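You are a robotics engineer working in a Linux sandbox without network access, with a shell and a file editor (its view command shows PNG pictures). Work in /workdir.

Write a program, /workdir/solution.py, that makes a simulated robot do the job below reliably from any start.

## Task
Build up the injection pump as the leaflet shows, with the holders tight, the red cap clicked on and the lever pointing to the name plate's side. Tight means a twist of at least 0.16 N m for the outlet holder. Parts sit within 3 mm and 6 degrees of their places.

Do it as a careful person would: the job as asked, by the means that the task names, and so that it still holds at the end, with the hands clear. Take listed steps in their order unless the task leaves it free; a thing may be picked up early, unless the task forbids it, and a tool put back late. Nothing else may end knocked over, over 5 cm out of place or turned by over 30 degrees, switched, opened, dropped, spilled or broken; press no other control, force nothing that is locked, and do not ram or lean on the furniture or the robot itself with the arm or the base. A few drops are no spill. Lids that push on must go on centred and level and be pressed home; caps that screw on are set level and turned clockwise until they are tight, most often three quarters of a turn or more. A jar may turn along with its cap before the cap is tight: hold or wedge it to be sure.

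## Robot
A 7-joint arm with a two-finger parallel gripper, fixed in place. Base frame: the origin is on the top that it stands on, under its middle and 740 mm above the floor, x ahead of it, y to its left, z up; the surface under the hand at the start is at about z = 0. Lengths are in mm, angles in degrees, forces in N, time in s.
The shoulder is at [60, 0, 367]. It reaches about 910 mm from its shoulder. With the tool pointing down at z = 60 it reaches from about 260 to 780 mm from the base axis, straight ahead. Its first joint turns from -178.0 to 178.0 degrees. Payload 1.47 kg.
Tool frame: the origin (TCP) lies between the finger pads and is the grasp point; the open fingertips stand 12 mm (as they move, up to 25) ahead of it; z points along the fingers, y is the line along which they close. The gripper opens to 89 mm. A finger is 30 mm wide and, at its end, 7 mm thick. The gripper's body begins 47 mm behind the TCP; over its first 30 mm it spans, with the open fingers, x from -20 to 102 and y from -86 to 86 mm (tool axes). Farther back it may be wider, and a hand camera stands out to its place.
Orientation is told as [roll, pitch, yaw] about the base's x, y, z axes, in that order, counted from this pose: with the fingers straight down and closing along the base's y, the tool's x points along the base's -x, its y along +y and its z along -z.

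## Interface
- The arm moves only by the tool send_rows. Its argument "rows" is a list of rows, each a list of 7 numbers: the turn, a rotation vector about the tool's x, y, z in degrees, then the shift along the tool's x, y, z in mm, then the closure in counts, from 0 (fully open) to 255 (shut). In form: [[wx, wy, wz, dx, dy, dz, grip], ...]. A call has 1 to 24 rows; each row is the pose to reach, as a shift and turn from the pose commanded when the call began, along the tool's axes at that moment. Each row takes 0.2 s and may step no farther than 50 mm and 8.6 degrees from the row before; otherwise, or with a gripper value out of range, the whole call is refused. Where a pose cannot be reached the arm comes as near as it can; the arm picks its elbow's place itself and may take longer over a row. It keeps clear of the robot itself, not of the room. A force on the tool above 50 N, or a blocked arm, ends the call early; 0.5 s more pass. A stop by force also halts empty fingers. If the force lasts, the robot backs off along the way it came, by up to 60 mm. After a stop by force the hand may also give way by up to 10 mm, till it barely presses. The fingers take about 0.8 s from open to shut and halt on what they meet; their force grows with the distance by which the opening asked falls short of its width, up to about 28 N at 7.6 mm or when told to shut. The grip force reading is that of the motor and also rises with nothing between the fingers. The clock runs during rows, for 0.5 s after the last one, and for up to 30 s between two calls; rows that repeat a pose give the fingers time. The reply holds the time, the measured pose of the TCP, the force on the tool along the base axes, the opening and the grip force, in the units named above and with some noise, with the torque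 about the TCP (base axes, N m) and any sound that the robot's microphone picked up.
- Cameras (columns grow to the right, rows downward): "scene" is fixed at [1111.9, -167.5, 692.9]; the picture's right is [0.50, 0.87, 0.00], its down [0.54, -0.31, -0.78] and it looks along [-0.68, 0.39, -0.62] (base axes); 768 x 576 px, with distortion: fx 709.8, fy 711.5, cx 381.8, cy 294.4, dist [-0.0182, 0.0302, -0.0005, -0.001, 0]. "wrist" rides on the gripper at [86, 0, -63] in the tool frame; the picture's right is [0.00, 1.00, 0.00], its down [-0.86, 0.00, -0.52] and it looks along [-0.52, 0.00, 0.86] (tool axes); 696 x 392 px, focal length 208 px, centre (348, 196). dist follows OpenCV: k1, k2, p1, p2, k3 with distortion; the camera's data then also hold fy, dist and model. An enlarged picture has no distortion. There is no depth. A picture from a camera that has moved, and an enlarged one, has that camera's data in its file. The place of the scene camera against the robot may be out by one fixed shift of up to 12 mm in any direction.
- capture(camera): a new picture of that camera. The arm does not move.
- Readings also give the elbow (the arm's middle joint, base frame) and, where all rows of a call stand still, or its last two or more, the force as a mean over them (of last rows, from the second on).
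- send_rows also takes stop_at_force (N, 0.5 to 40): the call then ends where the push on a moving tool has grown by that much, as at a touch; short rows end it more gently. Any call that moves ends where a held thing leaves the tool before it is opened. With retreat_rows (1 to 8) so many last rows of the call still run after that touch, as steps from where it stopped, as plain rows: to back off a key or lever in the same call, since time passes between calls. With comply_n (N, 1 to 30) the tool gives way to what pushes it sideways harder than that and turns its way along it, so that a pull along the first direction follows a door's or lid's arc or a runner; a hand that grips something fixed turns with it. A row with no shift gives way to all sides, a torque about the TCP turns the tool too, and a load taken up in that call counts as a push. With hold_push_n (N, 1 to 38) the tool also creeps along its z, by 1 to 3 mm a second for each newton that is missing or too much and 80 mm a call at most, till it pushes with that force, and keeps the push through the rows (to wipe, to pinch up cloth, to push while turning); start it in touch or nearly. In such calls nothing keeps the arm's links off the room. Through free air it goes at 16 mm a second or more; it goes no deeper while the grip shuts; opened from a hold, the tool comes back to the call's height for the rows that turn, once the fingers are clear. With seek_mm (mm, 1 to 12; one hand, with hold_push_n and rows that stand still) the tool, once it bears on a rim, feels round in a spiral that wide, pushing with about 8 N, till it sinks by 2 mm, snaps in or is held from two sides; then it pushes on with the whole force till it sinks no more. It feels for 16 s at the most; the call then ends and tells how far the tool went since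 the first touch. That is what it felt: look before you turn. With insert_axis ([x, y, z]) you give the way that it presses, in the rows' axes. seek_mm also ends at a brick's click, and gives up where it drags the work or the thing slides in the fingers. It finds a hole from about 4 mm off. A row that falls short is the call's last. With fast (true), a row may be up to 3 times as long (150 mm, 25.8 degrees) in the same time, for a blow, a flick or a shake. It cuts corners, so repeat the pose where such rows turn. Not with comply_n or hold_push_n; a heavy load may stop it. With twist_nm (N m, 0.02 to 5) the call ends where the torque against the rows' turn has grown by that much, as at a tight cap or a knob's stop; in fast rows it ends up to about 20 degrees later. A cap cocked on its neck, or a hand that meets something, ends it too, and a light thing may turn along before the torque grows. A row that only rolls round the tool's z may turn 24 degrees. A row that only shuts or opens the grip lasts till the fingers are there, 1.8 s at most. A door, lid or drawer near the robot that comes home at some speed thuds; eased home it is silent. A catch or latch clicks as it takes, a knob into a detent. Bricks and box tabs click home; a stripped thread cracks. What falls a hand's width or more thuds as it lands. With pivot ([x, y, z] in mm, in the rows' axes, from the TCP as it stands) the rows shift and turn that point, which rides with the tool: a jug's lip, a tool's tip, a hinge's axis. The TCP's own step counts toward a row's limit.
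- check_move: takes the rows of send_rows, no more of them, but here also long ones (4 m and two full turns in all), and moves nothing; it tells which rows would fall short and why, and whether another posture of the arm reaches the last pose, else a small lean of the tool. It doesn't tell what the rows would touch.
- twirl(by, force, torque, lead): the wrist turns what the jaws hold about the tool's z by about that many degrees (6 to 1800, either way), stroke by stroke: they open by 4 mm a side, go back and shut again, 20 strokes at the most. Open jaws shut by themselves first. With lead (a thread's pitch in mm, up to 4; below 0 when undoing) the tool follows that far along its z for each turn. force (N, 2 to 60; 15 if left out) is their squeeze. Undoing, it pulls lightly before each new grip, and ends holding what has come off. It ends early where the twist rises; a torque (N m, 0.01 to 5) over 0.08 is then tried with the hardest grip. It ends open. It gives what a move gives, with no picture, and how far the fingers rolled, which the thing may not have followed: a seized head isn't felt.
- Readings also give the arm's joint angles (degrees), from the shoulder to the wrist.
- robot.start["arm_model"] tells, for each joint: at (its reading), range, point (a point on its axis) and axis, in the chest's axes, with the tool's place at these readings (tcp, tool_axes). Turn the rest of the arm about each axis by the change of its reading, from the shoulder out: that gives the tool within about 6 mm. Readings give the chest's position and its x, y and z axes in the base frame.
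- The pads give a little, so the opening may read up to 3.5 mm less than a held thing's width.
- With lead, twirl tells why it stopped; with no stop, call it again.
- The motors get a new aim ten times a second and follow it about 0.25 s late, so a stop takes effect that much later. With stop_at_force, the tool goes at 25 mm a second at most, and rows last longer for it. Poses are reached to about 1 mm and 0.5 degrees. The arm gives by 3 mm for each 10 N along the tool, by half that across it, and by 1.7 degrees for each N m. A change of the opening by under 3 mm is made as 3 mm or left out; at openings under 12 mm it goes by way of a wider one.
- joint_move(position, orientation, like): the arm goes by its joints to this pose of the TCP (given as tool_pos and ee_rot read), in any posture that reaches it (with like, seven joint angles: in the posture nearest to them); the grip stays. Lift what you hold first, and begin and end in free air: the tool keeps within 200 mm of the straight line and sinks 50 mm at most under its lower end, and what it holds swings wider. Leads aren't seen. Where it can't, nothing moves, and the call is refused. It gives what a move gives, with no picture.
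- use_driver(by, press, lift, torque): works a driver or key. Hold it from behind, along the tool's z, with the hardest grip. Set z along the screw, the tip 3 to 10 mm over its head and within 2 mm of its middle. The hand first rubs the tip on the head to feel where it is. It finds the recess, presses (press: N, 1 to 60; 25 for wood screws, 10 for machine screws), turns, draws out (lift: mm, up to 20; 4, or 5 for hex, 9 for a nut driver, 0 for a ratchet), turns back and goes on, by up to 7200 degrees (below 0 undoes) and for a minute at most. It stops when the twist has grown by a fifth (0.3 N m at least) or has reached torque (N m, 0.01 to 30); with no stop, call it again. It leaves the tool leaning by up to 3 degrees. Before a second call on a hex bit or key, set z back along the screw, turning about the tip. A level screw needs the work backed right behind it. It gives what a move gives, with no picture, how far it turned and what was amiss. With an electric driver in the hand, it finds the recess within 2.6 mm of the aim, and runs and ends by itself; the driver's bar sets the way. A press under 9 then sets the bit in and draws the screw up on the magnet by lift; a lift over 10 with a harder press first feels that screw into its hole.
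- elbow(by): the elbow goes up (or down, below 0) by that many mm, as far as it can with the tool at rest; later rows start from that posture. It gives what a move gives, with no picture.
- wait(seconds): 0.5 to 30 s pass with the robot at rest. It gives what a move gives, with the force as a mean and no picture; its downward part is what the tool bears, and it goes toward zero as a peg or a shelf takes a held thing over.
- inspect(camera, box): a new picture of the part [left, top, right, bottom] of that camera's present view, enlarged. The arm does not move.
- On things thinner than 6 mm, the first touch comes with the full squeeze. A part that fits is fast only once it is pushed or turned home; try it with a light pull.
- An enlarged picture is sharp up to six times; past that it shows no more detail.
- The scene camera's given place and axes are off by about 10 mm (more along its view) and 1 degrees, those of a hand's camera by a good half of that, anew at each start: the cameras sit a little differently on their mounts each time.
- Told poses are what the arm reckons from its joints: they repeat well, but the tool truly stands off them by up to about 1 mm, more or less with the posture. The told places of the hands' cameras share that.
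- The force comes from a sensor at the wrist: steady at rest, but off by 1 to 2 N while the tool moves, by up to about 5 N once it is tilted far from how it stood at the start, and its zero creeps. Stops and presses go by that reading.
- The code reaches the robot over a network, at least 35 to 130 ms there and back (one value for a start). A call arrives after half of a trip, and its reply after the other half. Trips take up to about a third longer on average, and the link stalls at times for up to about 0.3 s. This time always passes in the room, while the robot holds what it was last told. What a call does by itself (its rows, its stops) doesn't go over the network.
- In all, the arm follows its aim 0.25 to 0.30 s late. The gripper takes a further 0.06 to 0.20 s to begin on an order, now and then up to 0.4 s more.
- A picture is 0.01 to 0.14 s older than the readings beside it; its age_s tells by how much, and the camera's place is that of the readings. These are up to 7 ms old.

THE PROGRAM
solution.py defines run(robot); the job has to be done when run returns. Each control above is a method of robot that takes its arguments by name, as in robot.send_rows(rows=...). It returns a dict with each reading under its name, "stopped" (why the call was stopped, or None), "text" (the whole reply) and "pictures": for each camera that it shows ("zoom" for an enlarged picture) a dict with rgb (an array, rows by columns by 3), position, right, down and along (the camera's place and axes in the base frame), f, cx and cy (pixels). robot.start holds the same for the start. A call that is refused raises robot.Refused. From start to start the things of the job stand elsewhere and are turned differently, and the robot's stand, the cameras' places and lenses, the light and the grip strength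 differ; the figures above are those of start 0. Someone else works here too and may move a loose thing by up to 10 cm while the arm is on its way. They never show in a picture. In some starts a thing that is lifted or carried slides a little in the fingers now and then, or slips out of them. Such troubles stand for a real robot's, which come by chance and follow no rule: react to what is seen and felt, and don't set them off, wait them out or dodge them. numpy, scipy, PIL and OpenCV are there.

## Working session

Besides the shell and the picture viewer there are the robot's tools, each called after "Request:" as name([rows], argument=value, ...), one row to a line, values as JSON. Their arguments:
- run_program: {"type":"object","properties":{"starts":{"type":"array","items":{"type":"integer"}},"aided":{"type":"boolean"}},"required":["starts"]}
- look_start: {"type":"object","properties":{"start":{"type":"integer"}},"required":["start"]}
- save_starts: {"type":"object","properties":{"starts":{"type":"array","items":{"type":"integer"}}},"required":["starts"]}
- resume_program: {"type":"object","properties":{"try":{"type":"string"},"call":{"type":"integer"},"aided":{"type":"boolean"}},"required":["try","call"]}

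Start 0 reads:
time: 0.0
tool_pos: [447.2, 292.3, 312.4]
ee_rot: [0.0, 0.0, -0.1]
contact_force: [0.0, 0.0, 0.0]
torque: [-0.01, 0.0, 0.0]
grip_width: 88.7
grasp_force: 0.0
joint angles: [27.5, 3.8, 9.7, 115.0, -0.7, 61.2, -142.3]
elbow: [118.9, 40.9, 655.9]
chest position: [0.1, -0.0, 366.9]
chest axes: [[1.0, -0.0004, 0.0], [0.0004, 1.0, 0.0], [0.0, 0.0, 1.0]]
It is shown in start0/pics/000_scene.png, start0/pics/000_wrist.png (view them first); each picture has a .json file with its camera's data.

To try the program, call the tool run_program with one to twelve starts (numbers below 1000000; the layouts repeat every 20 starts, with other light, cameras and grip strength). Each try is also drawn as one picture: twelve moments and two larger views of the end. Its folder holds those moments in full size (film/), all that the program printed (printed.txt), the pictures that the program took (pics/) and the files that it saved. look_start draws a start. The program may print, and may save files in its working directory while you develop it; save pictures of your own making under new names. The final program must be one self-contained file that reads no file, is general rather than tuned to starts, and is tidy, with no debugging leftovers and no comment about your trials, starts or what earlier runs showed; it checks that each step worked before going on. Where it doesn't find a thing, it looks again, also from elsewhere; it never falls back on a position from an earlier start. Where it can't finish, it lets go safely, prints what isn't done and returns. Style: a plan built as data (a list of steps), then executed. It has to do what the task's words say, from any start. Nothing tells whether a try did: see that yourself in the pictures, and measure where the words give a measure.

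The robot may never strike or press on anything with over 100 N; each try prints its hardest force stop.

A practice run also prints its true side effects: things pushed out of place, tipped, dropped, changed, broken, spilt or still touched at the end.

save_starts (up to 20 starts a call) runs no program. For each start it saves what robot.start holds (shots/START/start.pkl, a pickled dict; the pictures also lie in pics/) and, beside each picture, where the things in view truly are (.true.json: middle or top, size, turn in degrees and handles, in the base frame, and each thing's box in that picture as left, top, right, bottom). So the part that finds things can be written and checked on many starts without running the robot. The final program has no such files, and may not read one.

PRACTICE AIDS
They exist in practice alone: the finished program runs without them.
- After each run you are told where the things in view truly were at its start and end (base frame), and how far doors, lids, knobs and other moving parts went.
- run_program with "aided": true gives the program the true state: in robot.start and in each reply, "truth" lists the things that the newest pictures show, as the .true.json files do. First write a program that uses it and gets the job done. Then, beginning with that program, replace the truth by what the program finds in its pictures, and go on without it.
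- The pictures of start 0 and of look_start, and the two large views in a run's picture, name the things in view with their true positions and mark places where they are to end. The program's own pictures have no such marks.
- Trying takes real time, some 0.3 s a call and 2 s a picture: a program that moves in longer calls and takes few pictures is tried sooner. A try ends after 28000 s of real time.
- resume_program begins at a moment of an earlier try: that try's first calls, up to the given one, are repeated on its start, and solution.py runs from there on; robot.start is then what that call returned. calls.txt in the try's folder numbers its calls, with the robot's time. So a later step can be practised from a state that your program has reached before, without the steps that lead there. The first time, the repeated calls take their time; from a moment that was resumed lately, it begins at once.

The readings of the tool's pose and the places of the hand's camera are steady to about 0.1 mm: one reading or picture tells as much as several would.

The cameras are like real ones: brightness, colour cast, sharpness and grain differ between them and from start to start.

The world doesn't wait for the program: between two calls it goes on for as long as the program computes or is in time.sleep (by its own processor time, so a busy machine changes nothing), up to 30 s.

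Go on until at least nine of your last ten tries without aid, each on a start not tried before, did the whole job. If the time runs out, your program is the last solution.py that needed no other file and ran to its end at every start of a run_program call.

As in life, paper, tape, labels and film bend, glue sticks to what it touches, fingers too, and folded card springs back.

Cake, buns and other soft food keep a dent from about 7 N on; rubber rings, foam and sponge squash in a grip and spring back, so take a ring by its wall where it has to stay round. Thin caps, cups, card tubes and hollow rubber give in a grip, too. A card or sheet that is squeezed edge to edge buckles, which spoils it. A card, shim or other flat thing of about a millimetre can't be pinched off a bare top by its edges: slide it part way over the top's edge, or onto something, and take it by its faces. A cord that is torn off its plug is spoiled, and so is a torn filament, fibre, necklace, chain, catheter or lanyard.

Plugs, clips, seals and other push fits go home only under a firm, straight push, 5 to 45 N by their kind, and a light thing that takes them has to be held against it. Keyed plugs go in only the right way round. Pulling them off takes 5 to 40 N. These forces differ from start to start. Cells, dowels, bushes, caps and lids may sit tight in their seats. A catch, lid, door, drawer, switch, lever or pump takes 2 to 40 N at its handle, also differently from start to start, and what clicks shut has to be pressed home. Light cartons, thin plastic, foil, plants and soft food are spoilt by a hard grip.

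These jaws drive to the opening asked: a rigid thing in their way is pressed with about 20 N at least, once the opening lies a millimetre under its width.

```bash
cd /workdir; ls -laR . | head -50; cat start0/pics/*.json; nproc; free -g; python3 -c "import cv2, scipy, numpy; print(cv2.__version__, scipy.__version__, numpy.__version__)"
```

```text
.:
total 16
drwxr-xr-x  4 agent agent 4096 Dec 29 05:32 .
drwxr-xr-x 22 root  root  4096 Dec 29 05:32 ..
drwxr-xr-x  2 agent agent 4096 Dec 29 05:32 pics
drwxr-xr-x  3 agent agent 4096 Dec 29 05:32 start0

./pics:
total 8
drwxr-xr-x 2 agent agent 4096 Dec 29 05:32 .
drwxr-xr-x 4 agent agent 4096 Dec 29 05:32 ..

./start0:
total 12
drwxr-xr-x 3 agent agent 4096 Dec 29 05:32 .
drwxr-xr-x 4 agent agent 4096 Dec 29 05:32 ..
drwxr-xr-x 2 agent agent 4096 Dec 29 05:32 pics

./start0/pics:
total 1060
drwxr-xr-x 2 agent agent   4096 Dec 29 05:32 .
drwxr-xr-x 3 agent agent   4096 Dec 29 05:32 ..
-rw-r--r-- 1 agent agent    275 Jan  1  1970 000_scene.json
-rw-r--r-- 1 agent agent 633833 Jan  1  1970 000_scene.png
-rw-r--r-- 1 agent agent    192 Jan  1  1970 000_wrist.json
-rw-r--r-- 1 agent agent 430880 Jan  1  1970 000_wrist.png
{"position": [1111.9, -167.5, 692.9], "right": [0.5005, 0.8657, 0.0], "down": [0.5373, -0.3106, -0.7841], "along": [-0.6788, 0.3925, -0.6206], "f": 709.8, "cx": 381.8, "cy": 294.4, "fy": 711.5, "dist": [-0.0182, 0.0302, -0.0005, -0.001, 0], "model": "radial", "age_s": 0.093}{"position": [361.7, 292.1, 375.6], "right": [0.003, 1.0, 0.0015], "down": [0.8555, -0.0034, 0.5178], "along": [0.5179, -0.0003, -0.8555], "f": 208.0, "cx": 348.0, "cy": 196.0, "age_s": 0.088}2
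               total        used        free      shared  buff/cache   available
Mem:               3           0           3           0           0           3
Swap:              0           0           0
4.12.0 1.16.1 2.3.5
```

View /workdir/start0/pics/000_scene.png

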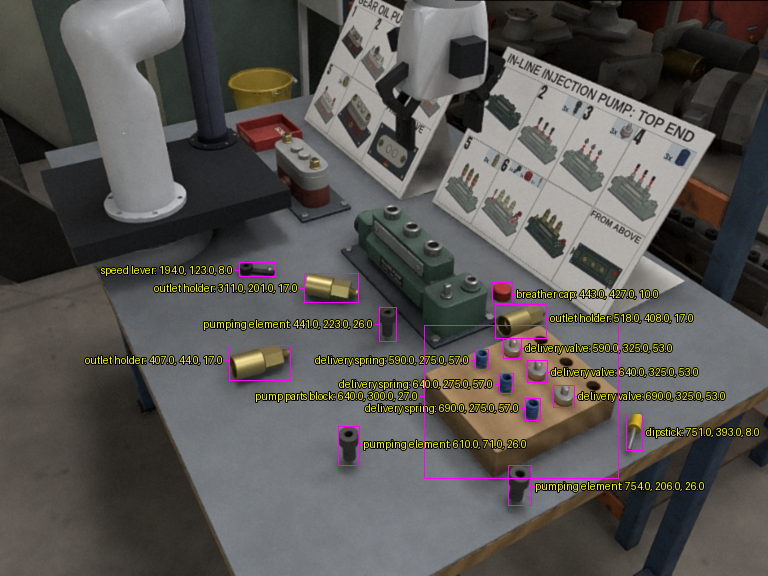

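View /workdir/start0/pics/000_wrist.png

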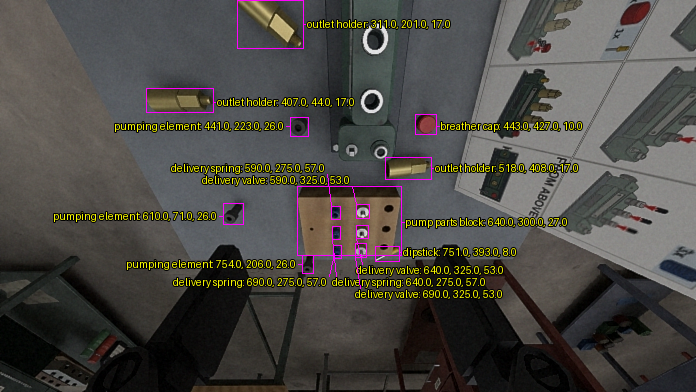

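Request:
save_starts(starts=[0,1,2,3,4,5,6,7,8,9,10,11,12,13,14,15,16,17,18,19])

```text
shots/0: start.pkl, pics/000_scene.true.json, pics/000_wrist.true.json
shots/1: start.pkl, pics/000_scene.true.json, pics/000_wrist.true.json
shots/2: start.pkl, pics/000_scene.true.json, pics/000_wrist.true.json
shots/3: start.pkl, pics/000_scene.true.json, pics/000_wrist.true.json
shots/4: start.pkl, pics/000_scene.true.json, pics/000_wrist.true.json
shots/5: start.pkl, pics/000_scene.true.json, pics/000_wrist.true.json
shots/6: start.pkl, pics/000_scene.true.json, pics/000_wrist.true.json
shots/7: start.pkl, pics/000_scene.true.json, pics/000_wrist.true.json
shots/8: start.pkl, pics/000_scene.true.json, pics/000_wrist.true.json
shots/9: start.pkl, pics/000_scene.true.json, pics/000_wrist.true.json
shots/10: start.pkl, pics/000_scene.true.json, pics/000_wrist.true.json
shots/11: start.pkl, pics/000_scene.true.json, pics/000_wrist.true.json
shots/12: start.pkl, pics/000_scene.true.json, pics/000_wrist.true.json
shots/13: start.pkl, pics/000_scene.true.json, pics/000_wrist.true.json
shots/14: start.pkl, pics/000_scene.true.json, pics/000_wrist.true.json
shots/15: start.pkl, pics/000_scene.true.json, pics/000_wrist.true.json
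shots/16: start.pkl, pics/000_scene.true.json, pics/000_wrist.true.json
shots/17: start.pkl, pics/000_scene.true.json, pics/000_wrist.true.json
shots/18: start.pkl, pics/000_scene.true.json, pics/000_wrist.true.json
shots/19: start.pkl, pics/000_scene.true.json, pics/000_wrist.true.json
```

```bash
cd /workdir; ls -R shots | head -30; cat shots/0/pics/*scene.true.json; python3 -c "
import pickle
d=pickle.load(open('shots/0/start.pkl','rb'))
for k,v in d.items():
    if k!='pictures': print(k,':',v)
print({k:{kk:(vv if kk!='rgb' else vv.shape) for kk,vv in v.items()} for k,v in d['pictures'].items()})
"
```

```text
shots:
0
1
10
11
12
13
14
15
16
17
18
19
2
3
4
5
6
7
8
9

shots/0:
pics
start.pkl

shots/0/pics:
000_scene.json
000_scene.png
000_scene.true.json
{"time_s": 0.0, "things": [{"name": "pumping element", "centre": [610.0, 71.0, 26.0], "size": [23.0, 23.0, 52.0], "yaw": 35.0, "tilt": 0, "foot_top_z": [0.0, 52.0], "box": [338, 426, 359, 465]}, {"name": "delivery valve", "centre": [590.0, 325.0, 53.0], "size": [23.0, 23.0, 32.0], "yaw": 0.0, "tilt": 0, "foot_top_z": [37.0, 69.0], "box": [503, 338, 521, 358]}, {"name": "delivery spring", "centre": [590.0, 275.0, 57.0], "size": [16.0, 16.0, 22.0], "yaw": 0.0, "tilt": 0, "foot_top_z": [46.0, 68.0], "box": [475, 349, 488, 369]}, {"name": "pumping element", "centre": [754.0, 206.0, 26.0], "size": [23.0, 23.0, 52.0], "yaw": 20.0, "tilt": 0, "foot_top_z": [0.0, 52.0], "box": [508, 465, 531, 505]}, {"name": "delivery valve", "centre": [640.0, 325.0, 53.0], "size": [23.0, 23.0, 32.0], "yaw": 0.0, "tilt": 0, "foot_top_z": [37.0, 69.0], "box": [527, 360, 547, 382]}, {"name": "delivery spring", "centre": [640.0, 275.0, 57.0], "size": [16.0, 16.0, 22.0], "yaw": 0.0, "tilt": 0, "foot_top_z": [46.0, 68.0], "box": [499, 373, 513,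 393]}, {"name": "pumping element", "centre": [441.0, 223.0, 26.0], "size": [23.0, 23.0, 52.0], "yaw": -107.0, "tilt": 0, "foot_top_z": [0.0, 52.0], "box": [379, 307, 396, 341]}, {"name": "delivery valve", "centre": [690.0, 325.0, 53.0], "size": [23.0, 23.0, 32.0], "yaw": 0.0, "tilt": 0, "foot_top_z": [37.0, 69.0], "box": [553, 385, 574, 407]}, {"name": "delivery spring", "centre": [690.0, 275.0, 57.0], "size": [16.0, 16.0, 22.0], "yaw": 0.0, "tilt": 0, "foot_top_z": [46.0, 68.0], "box": [525, 398, 540, 420]}, {"name": "dipstick", "centre": [751.0, 393.0, 8.0], "size": [16.0, 16.0, 64.0], "yaw": -147.0, "tilt": 94, "foot_top_z": [-3.0, 20.0], "box": [626, 413, 642, 450]}, {"name": "speed lever", "centre": [194.0, 123.0, 8.0], "size": [22.0, 57.0, 16.0], "yaw": 140.0, "tilt": 0, "foot_top_z": [0.0, 16.0], "box": [239, 262, 275, 276]}, {"name": "outlet holder", "centre": [407.0, 44.0, 17.0], "size": [34.0, 34.0, 80.0], "yaw": 89.0, "tilt": 97, "foot_top_z": [-5.0, 38.0], "box": [229, 345, 290, 380]}, {"name": "outlet holder", "centre": [311.0, 201.0, 17.0], "size": [34.0, 34.0, 80.0], "yaw": 50.0, "tilt": 97, "foot_top_z": [-5.0, 38.0], "box": [304, 273, 358, 302]}, {"name": "outlet holder", "centre": [518.0, 408.0, 17.0], "size": [34.0, 34.0, 80.0], "yaw": 94.0, "tilt": 97, "foot_top_z": [-5.0, 38.0], "box": [495, 304, 546, 338]}, {"name": "breather cap", "centre": [443.0, 427.0, 10.0], "size": [29.0, 29.0, 19.0], "yaw": -33.0, "tilt": 0, "foot_top_z": [0.0, 19.0], "box": [492, 282, 512, 303]}, {"name": "pump parts block", "centre": [640.0, 300.0, 27.0], "size": [150.0, 190.0, 54.0], "yaw": 0.0, "tilt": 0, "foot_top_z": [0.0, 54.0], "box": [424, 325, 618, 478]}]}stopped : None
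text : time: 0.0
tool_pos: [447.2, 292.3, 312.4]
ee_rot: [0.0, 0.0, -0.1]
contact_force: [0.0, 0.0, 0.0]
torque: [-0.01, 0.0, 0.0]
grip_width: 88.7
grasp_force: 0.0
joint angles: [27.5, 3.8, 9.7, 115.0, -0.7, 61.2, -142.3]
elbow: [118.9, 40.9, 655.9]
chest position: [0.1, -0.0, 366.9]
chest axes: [[1.0, -0.0004, 0.0], [0.0004, 1.0, 0.0], [0.0, 0.0, 1.0]]
time : 0.0
tool_pos : [447.2, 292.3, 312.4]
ee_rot : [0.0, 0.0, -0.1]
contact_force : [0.0, 0.0, 0.0]
torque : [-0.01, 0.0, 0.0]
grip_width : 88.7
grasp_force : 0.0
joint angles : [27.5, 3.8, 9.7, 115.0, -0.7, 61.2, -142.3]
elbow : [118.9, 40.9, 655.9]
chest position : [0.1, -0.0, 366.9]
chest axes : [[1.0, -0.0004, 0.0], [0.0004, 1.0, 0.0], [0.0, 0.0, 1.0]]
arm_model : {'at': [27.55, 3.78, 9.74, 115.05, -0.74, 61.19, -142.32], 'range': [[-175.0, 175.0], [-116.0, 118.0], [-175.0, 175.0], [-3.0, 181.0], [-175.0, 175.0], [-95.0, 178.0], [-175.0, 175.0]], 'point': [[60.0, 0.0, 0.0], [60.0, 0.0, 0.0], [77.1, 8.9, 292.4], [118.8, 40.7, 289.0], [386.7, 246.0, 192.1], [386.7, 246.0, 192.1], [447.0, 292.4, 95.1]], 'axis': [[0.0, 0.0, 1.0], [-0.4625, 0.8866, 0.0], [0.0584, 0.0305, 0.9978], [-0.6056, 0.7957, 0.0111], [0.6943, 0.5351, -0.4813], [-0.6106, 0.792, -0.0002], [0.0006, 0.0002, -1.0]], 'slides': [False, False, False, False, False, False, False], 'tcp': [447.0, 292.4, -54.7], 'tool_axes': [[-1.0, 0.0009, -0.0006], [0.0009, 1.0, 0.0002], [0.0006, 0.0002, -1.0]]}
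{'scene': {'position': array([1111.9, -167.5,  692.9]), 'right': array([0.5005, 0.8657, 0.    ]), 'down': array([ 0.5373, -0.3106, -0.7841]), 'along': array([-0.6788,  0.3925, -0.6206]), 'f': 709.8, 'cx': 381.8, 'cy': 294.4, 'fy': 711.5, 'dist': array([-0.0182,  0.0302, -0.0005, -0.001 ,  0.    ]), 'model': 'radial', 'age_s': 0.093, 'rgb': (576, 768, 3)}, 'wrist': {'position': array([361.7, 292.1, 375.6]), 'right': array([0.003 , 1.    , 0.0015]), 'down': array([ 0.8555, -0.0034,  0.5178]), 'along': array([ 5.179e-01, -3.000e-04, -8.555e-01]), 'f': 208.0, 'cx': 348.0, 'cy': 196.0, 'age_s': 0.088, 'rgb': (392, 696, 3)}}
```

```bash
cd /workdir; mkdir -p my; python3 -c "
import pickle,cv2,numpy as np
ims=[]
for s in range(20):
    d=pickle.load(open(f'shots/{s}/start.pkl','rb'))
    im=d['pictures']['scene']['rgb'][:,:,::-1].copy()
    cv2.putText(im,str(s),(10,40),0,1.2,(0,255,255),2)
    ims.append(im)
    print(s,d['tool_pos'],d['ee_rot'],d['pictures']['scene']['position'],d['pictures']['scene']['f'],d['pictures']['wrist']['f'], d['joint angles'], d['chest position'])
for k in range(5):
    a=ims[4*k:4*k+4]
    cv2.imwrite(f'my/m{k}.png',np.vstack([np.hstack(a[:2]),np.hstack(a[2:])]))
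"
```

```text
0 [447.2, 292.3, 312.4] [0.0, 0.0, -0.1] [1111.9 -167.5  692.9] 709.8 208.0 [27.5, 3.8, 9.7, 115.0, -0.7, 61.2, -142.3] [0.1, -0.0, 366.9]
1 [452.6, 76.6, 324.1] [0.0, -0.1, 0.0] [1306.8 -459.7  922.6] 755.5 208.0 [88.6, -38.4, -65.3, 128.9, -36.1, 73.1, -139.0] [0.1, 0.1, 367.0]
2 [463.5, -152.5, 285.2] [0.0, 0.0, 0.0] [ 963.5 -163.3  813.6] 649.8 208.0 [-37.8, -4.7, 16.8, 129.2, 1.7, 55.3, 158.0] [-0.0, -0.1, 367.0]
3 [129.9, -372.1, 293.7] [0.0, 0.0, 0.0] [ -369.5 -1218.4   857.4] 755.5 208.0 [-85.0, -15.3, 5.3, 138.5, 1.7, 56.8, 99.3] [-0.0, -0.0, 367.0]
4 [407.8, 59.0, 367.5] [0.0, 0.0, 0.0] [1007.3 -131.6  764.4] 662.2 208.0 [82.1, -48.9, -53.3, 130.8, -37.3, 84.9, -135.4] [-0.0, 0.0, 367.0]
5 [458.3, -68.1, 314.4] [-0.1, -0.1, 0.0] [1332.  -214.5 1037.5] 755.5 208.0 [-97.8, -53.3, 68.9, 127.5, 49.1, 82.1, 130.5] [0.1, -0.0, 367.2]
6 [352.6, -387.5, 338.1] [0.0, 0.0, 0.0] [ 619.1 -809.8  643.4] 678.1 208.0 [-52.8, 2.6, -0.2, 112.0, 0.0, 65.4, 127.0] [0.1, 0.1, 367.1]
7 [178.0, 444.8, 343.3] [0.0, -0.1, 0.0] [1111.4 -145.   699.9] 713.0 208.0 [68.9, -2.4, 6.2, 116.9, 0.2, 65.4, -105.0] [0.1, 0.2, 367.0]
8 [199.0, 296.6, 334.8] [0.0, 0.0, -0.1] [ 907.5 -197.7  857.7] 556.4 208.0 [58.0, -28.5, 6.0, 142.3, 3.2, 66.1, -117.9] [-0.0, 0.0, 366.8]
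9 [320.7, -232.1, 335.4] [0.0, 0.0, -0.1] [ 536.6 -892.1  602.8] 706.8 208.0 [-46.9, -23.9, 4.6, 138.7, 2.1, 65.2, 136.6] [-0.1, 0.1, 367.0]
10 [368.3, 280.3, 383.1] [0.0, 0.0, 0.0] [822.  625.4 783.6] 636.0 208.0 [38.7, -11.9, 3.3, 120.3, 0.7, 71.6, -138.4] [-0.1, -0.1, 367.1]
11 [462.7, -1.9, 287.1] [0.0, 0.0, -0.2] [ 929.8 -205.6  664.9] 664.7 208.0 [75.8, -31.5, -68.9, 132.8, -32.9, 63.8, -153.8] [0.0, -0.1, 366.9]
12 [452.3, -97.8, 319.6] [0.0, 0.0, 0.0] [856.6 -95.5 899.1] 609.0 208.0 [-102.7, -54.0, 68.4, 126.7, 49.2, 83.6, 126.0] [-0.1, 0.0, 367.0]
13 [411.7, 340.4, 322.9] [0.0, -0.1, -0.1] [1079.1 -189.6 1175.3] 755.5 208.0 [37.0, 4.0, 7.2, 112.9, -0.6, 63.0, -135.4] [0.0, -0.1, 366.9]
14 [439.9, 301.9, 322.8] [0.0, 0.0, -0.1] [ 943.3 -119.2  915.8] 755.5 208.0 [28.3, 3.3, 10.4, 113.7, -0.7, 63.0, -141.0] [0.1, 0.0, 367.1]
15 [-60.8, -404.3, 371.1] [-0.1, 0.0, 0.0] [  36.4 -943.9  887.9] 589.0 208.0 [-110.6, -10.6, 3.6, 121.0, 0.8, 69.5, 72.7] [0.1, -0.1, 366.9]
16 [458.9, -60.9, 328.5] [0.0, 0.0, 0.0] [ 946.7 -208.8  706.1] 703.2 208.0 [-96.4, -52.4, 67.3, 126.0, 47.4, 83.6, 132.3] [0.0, -0.0, 366.9]
17 [411.9, 290.0, 329.3] [0.0, 0.0, 0.0] [1113.2 -208.7  687.2] 676.1 208.0 [33.2, -2.6, 6.2, 119.5, 0.4, 63.1, -140.8] [0.1, 0.1, 367.1]
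18 [466.8, 136.5, 344.2] [0.0, 0.0, 0.0] [1025.8 -125.5  714.9] 755.5 208.0 [99.4, -30.1, -69.4, 121.5, -29.5, 72.5, -137.4] [-0.0, -0.0, 366.9]
19 [38.5, 470.6, 358.3] [0.0, -0.1, 0.0] [698.2 669.4 831.3] 687.6 208.0 [85.5, -0.8, 7.1, 112.7, 0.0, 68.2, -87.4] [-0.1, -0.1, 367.0]
```

View /workdir/my/m0.png

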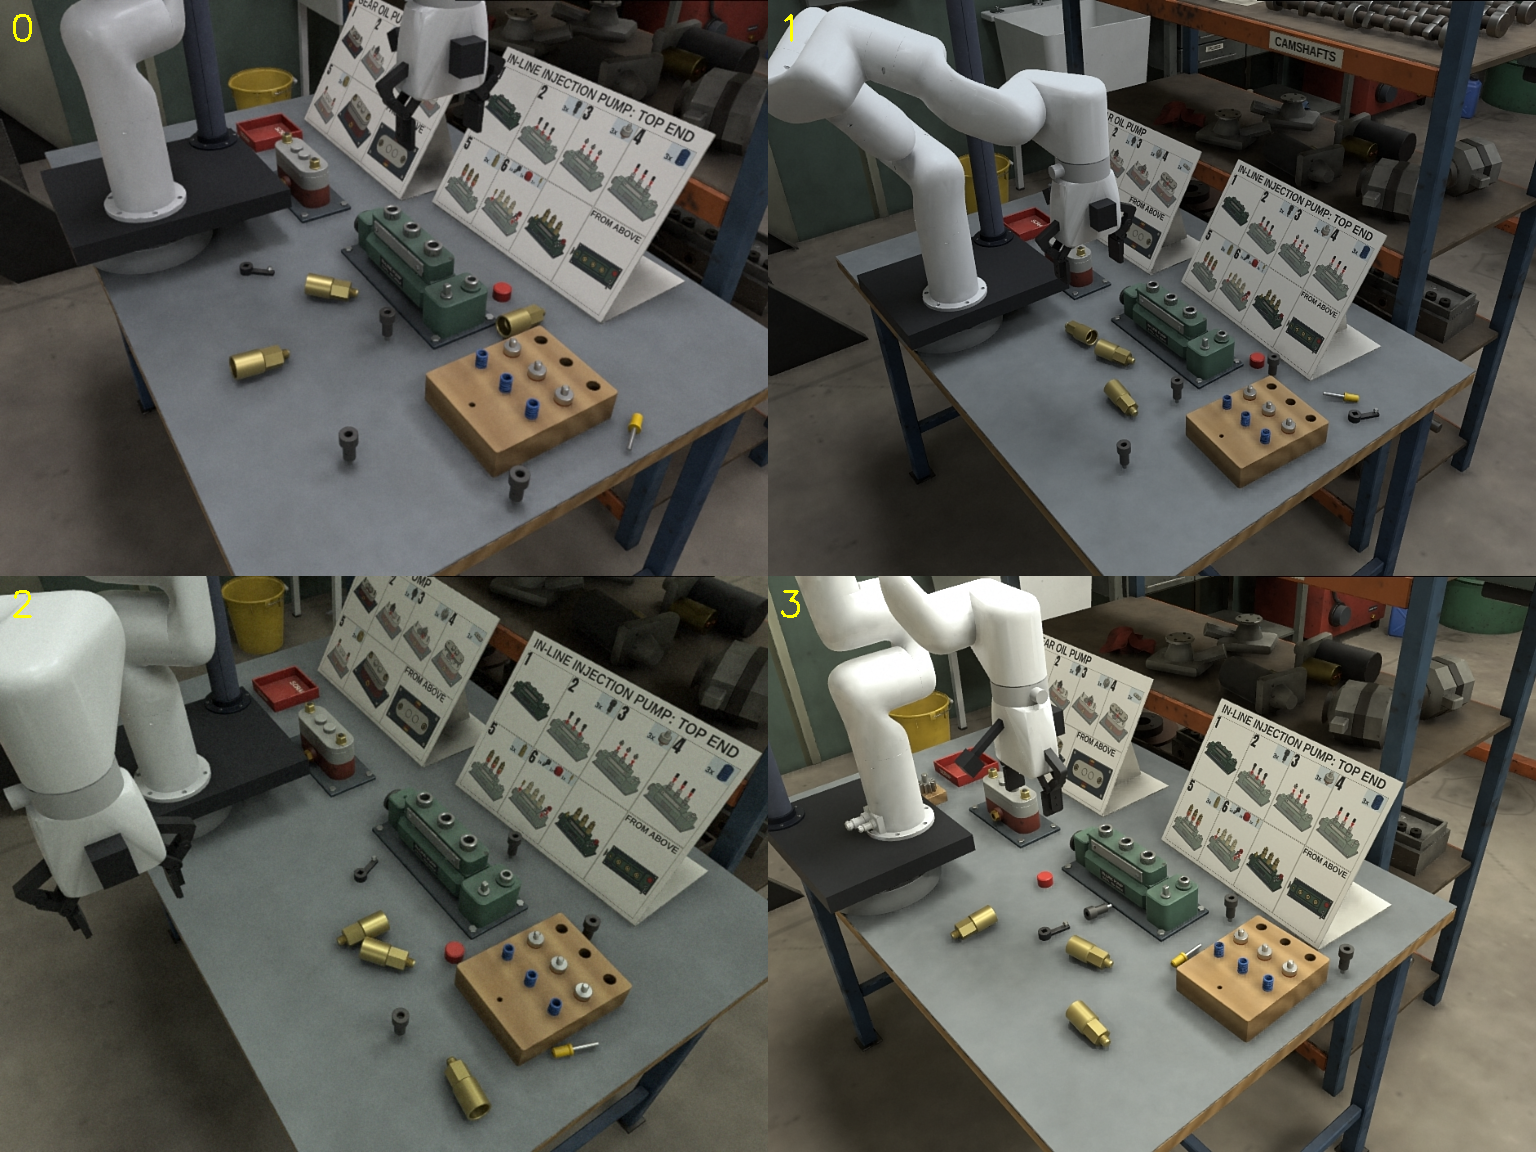

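View /workdir/my/m1.png

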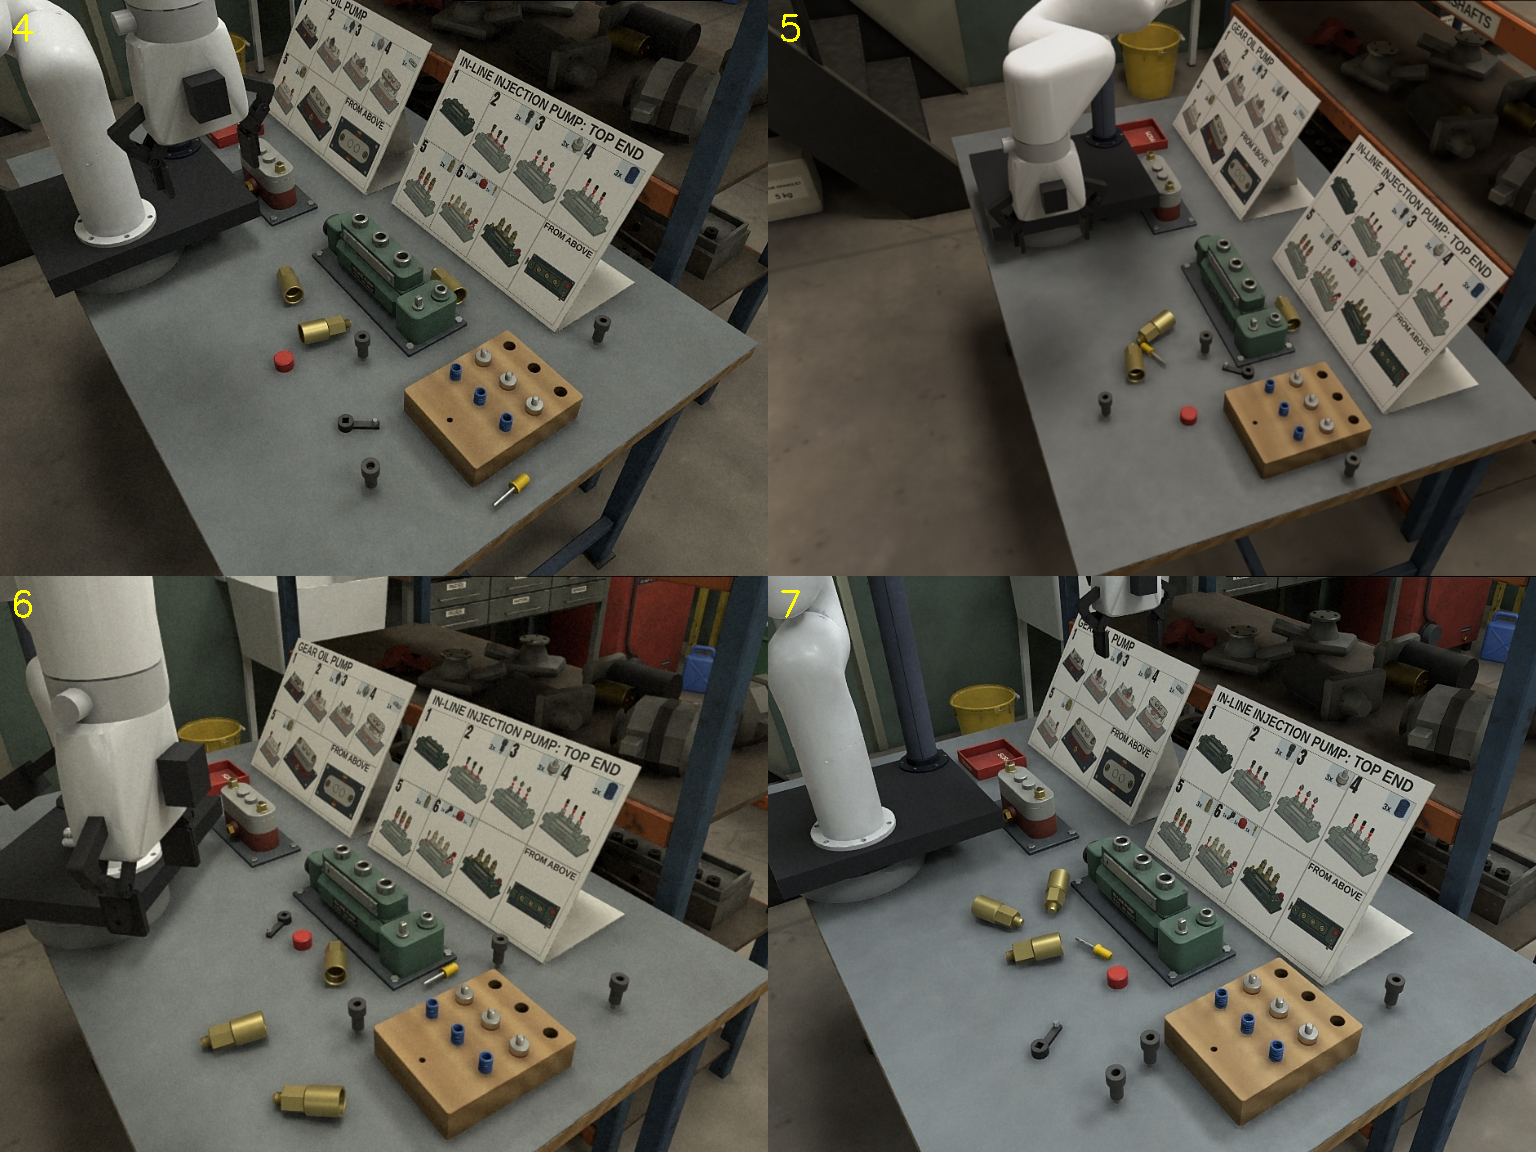

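View /workdir/my/m2.png

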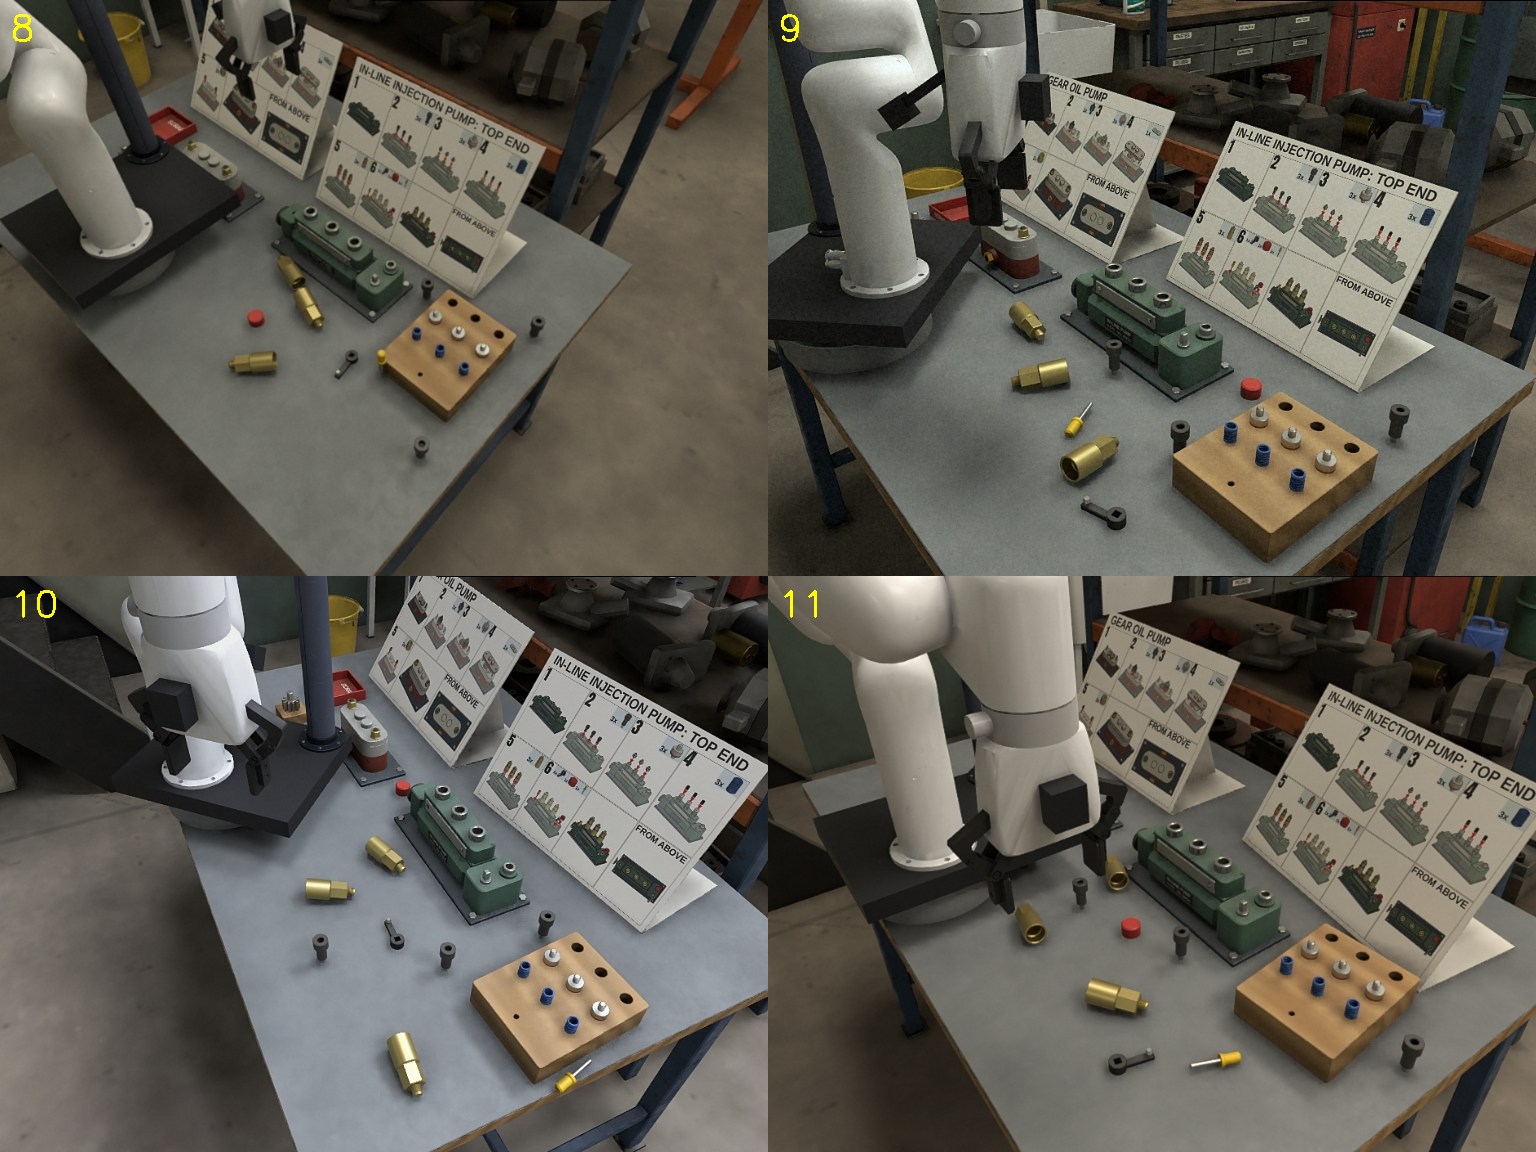

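View /workdir/my/m3.png

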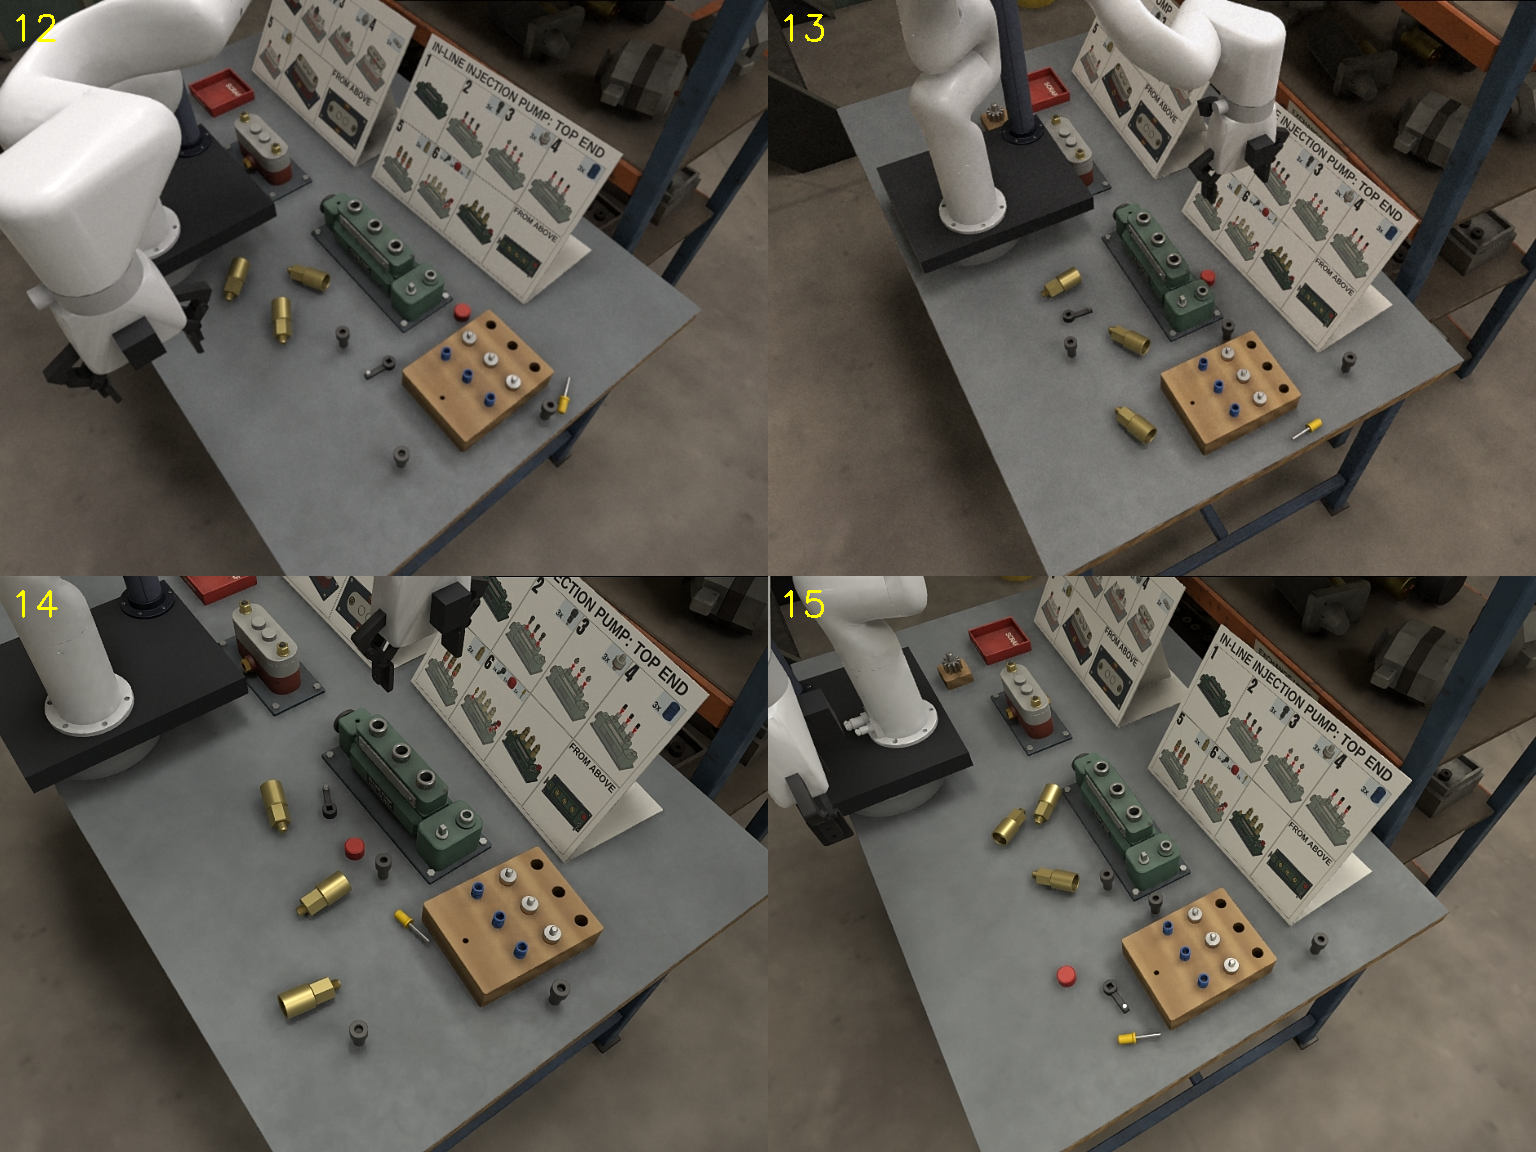

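View /workdir/my/m4.png

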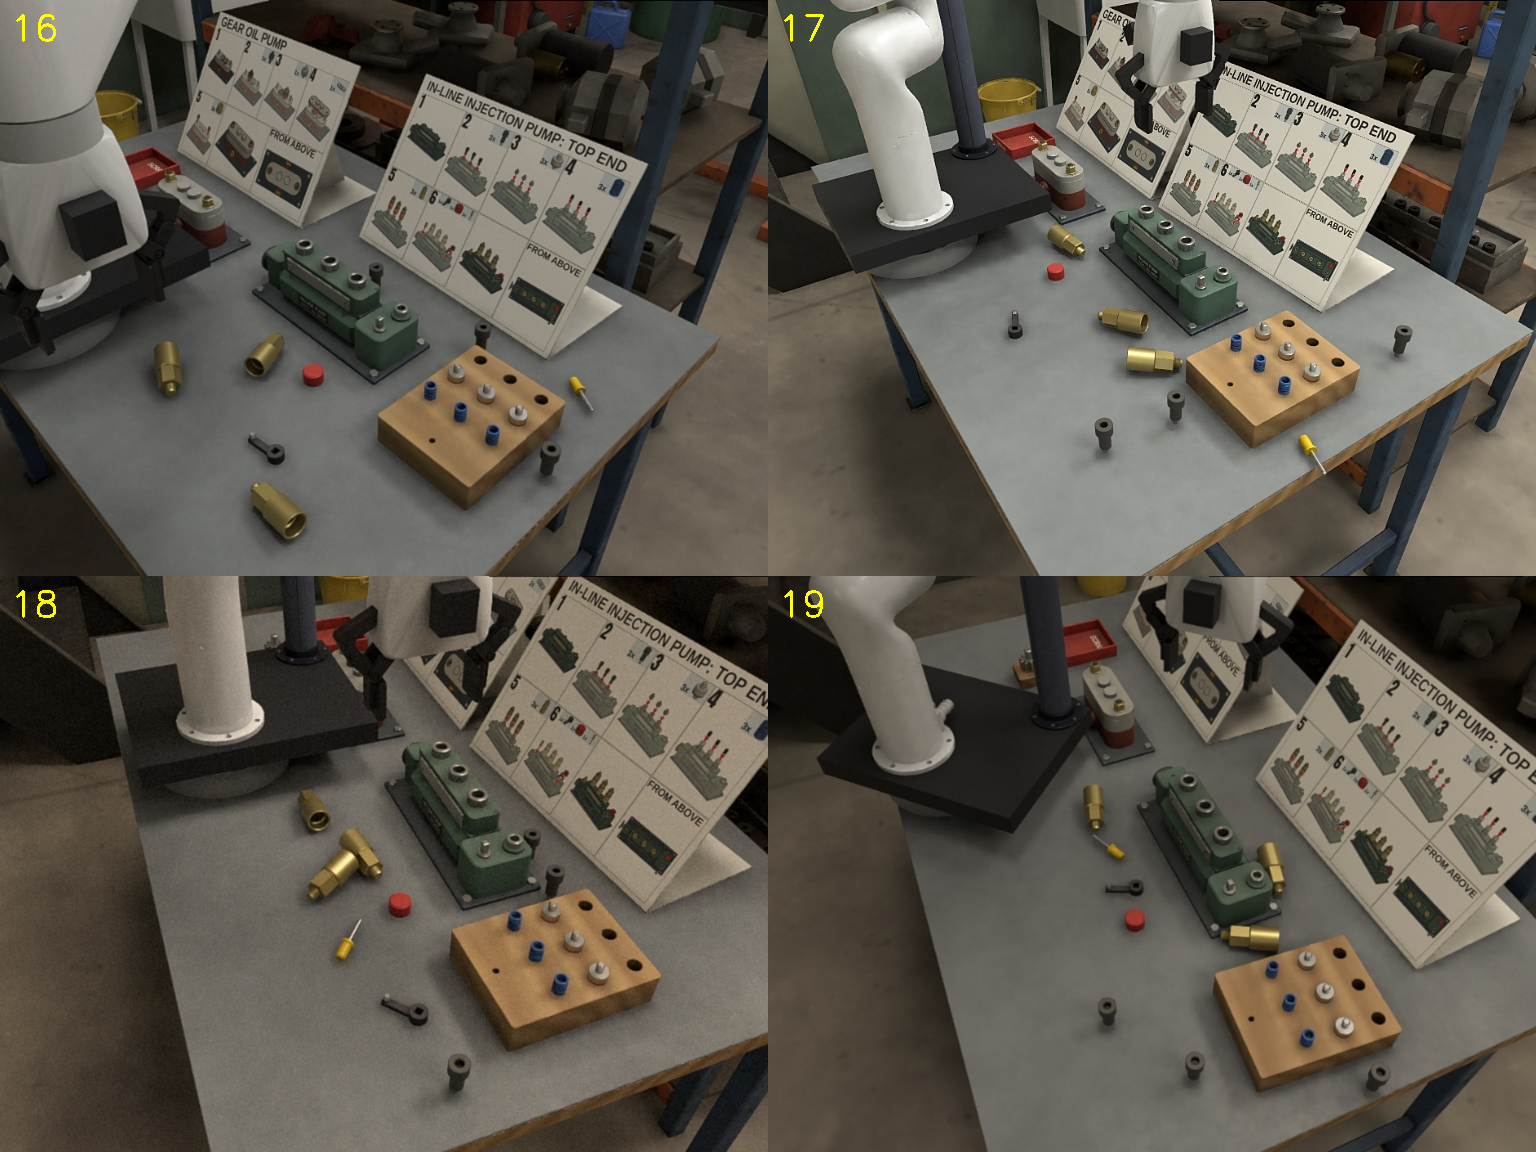

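```bash
cd /workdir; python3 -c "
import json,numpy as np
for s in range(20):
    T={}
    a=json.load(open(f'shots/{s}/pics/000_scene.true.json'))['things']
    b=json.load(open(f'shots/{s}/pics/000_wrist.true.json'))['things']
    for t in a+b: T[(t['name'],tuple(t['centre']))]=t
    blk=[t for t in T.values() if t['name']=='pump parts block'][0]
    c=np.array(blk['centre']); y=np.radians(blk['yaw']); R=np.array([[np.cos(y),np.sin(y)],[-np.sin(y),np.cos(y)]])
    out=[]
    for t in sorted(T.values(),key=lambda t:t['name']):
        if t['name'].startswith('deliv') or t is blk: continue
        p=R@(np.array(t['centre'])-c)[:2]
        out.append('%s(%d,%d,y%d,t%d,r%d)'%(t['name'].split()[-1][:3],p[0],p[1],(t['yaw']-blk['yaw']+180)%360-180,t['tilt'],np.hypot(*t['centre'][:2])))
    print(s,len(T),blk['centre'],blk['yaw'],'robot',np.round(R@(-c[:2])),' '.join(out))
"
```

```text
0 16 [640.0, 300.0, 27.0] 0.0 robot [-640. -300.] cap(-197,127,y-33,t0,r615) dip(111,93,y-147,t94,r847) hol(-233,-256,y89,t97,r409) hol(-329,-99,y50,t97,r370) hol(-122,108,y94,t97,r659) ele(-30,-229,y35,t0,r614) ele(114,-94,y20,t0,r781) ele(-199,-77,y-107,t0,r494) lev(-446,-177,y140,t0,r229)
1 16 [651.0, 260.0, 27.0] -4.0 robot [-631. -305.] cap(-154,135,y-87,t0,r648) dip(10,192,y135,t94,r811) hol(-426,-106,y-169,t97,r285) hol(-318,-83,y28,t97,r382) hol(-196,-143,y1,t97,r463) ele(-68,-219,y-115,t0,r568) ele(-152,-55,y78,t0,r539) ele(-106,130,y165,t0,r682) lev(68,191,y159,t0,r858)Traceback (most recent call last):
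  File "<string>", line 8, in <module>
    blk=[t for t in T.values() if t['name']=='pump parts block'][0]
        ~~~~~~~~~~~~~~~~~~~~~~~~~~~~~~~~~~~~~~~~~~~~~~~~~~~~~~~~^^^
IndexError: list index out of range
```

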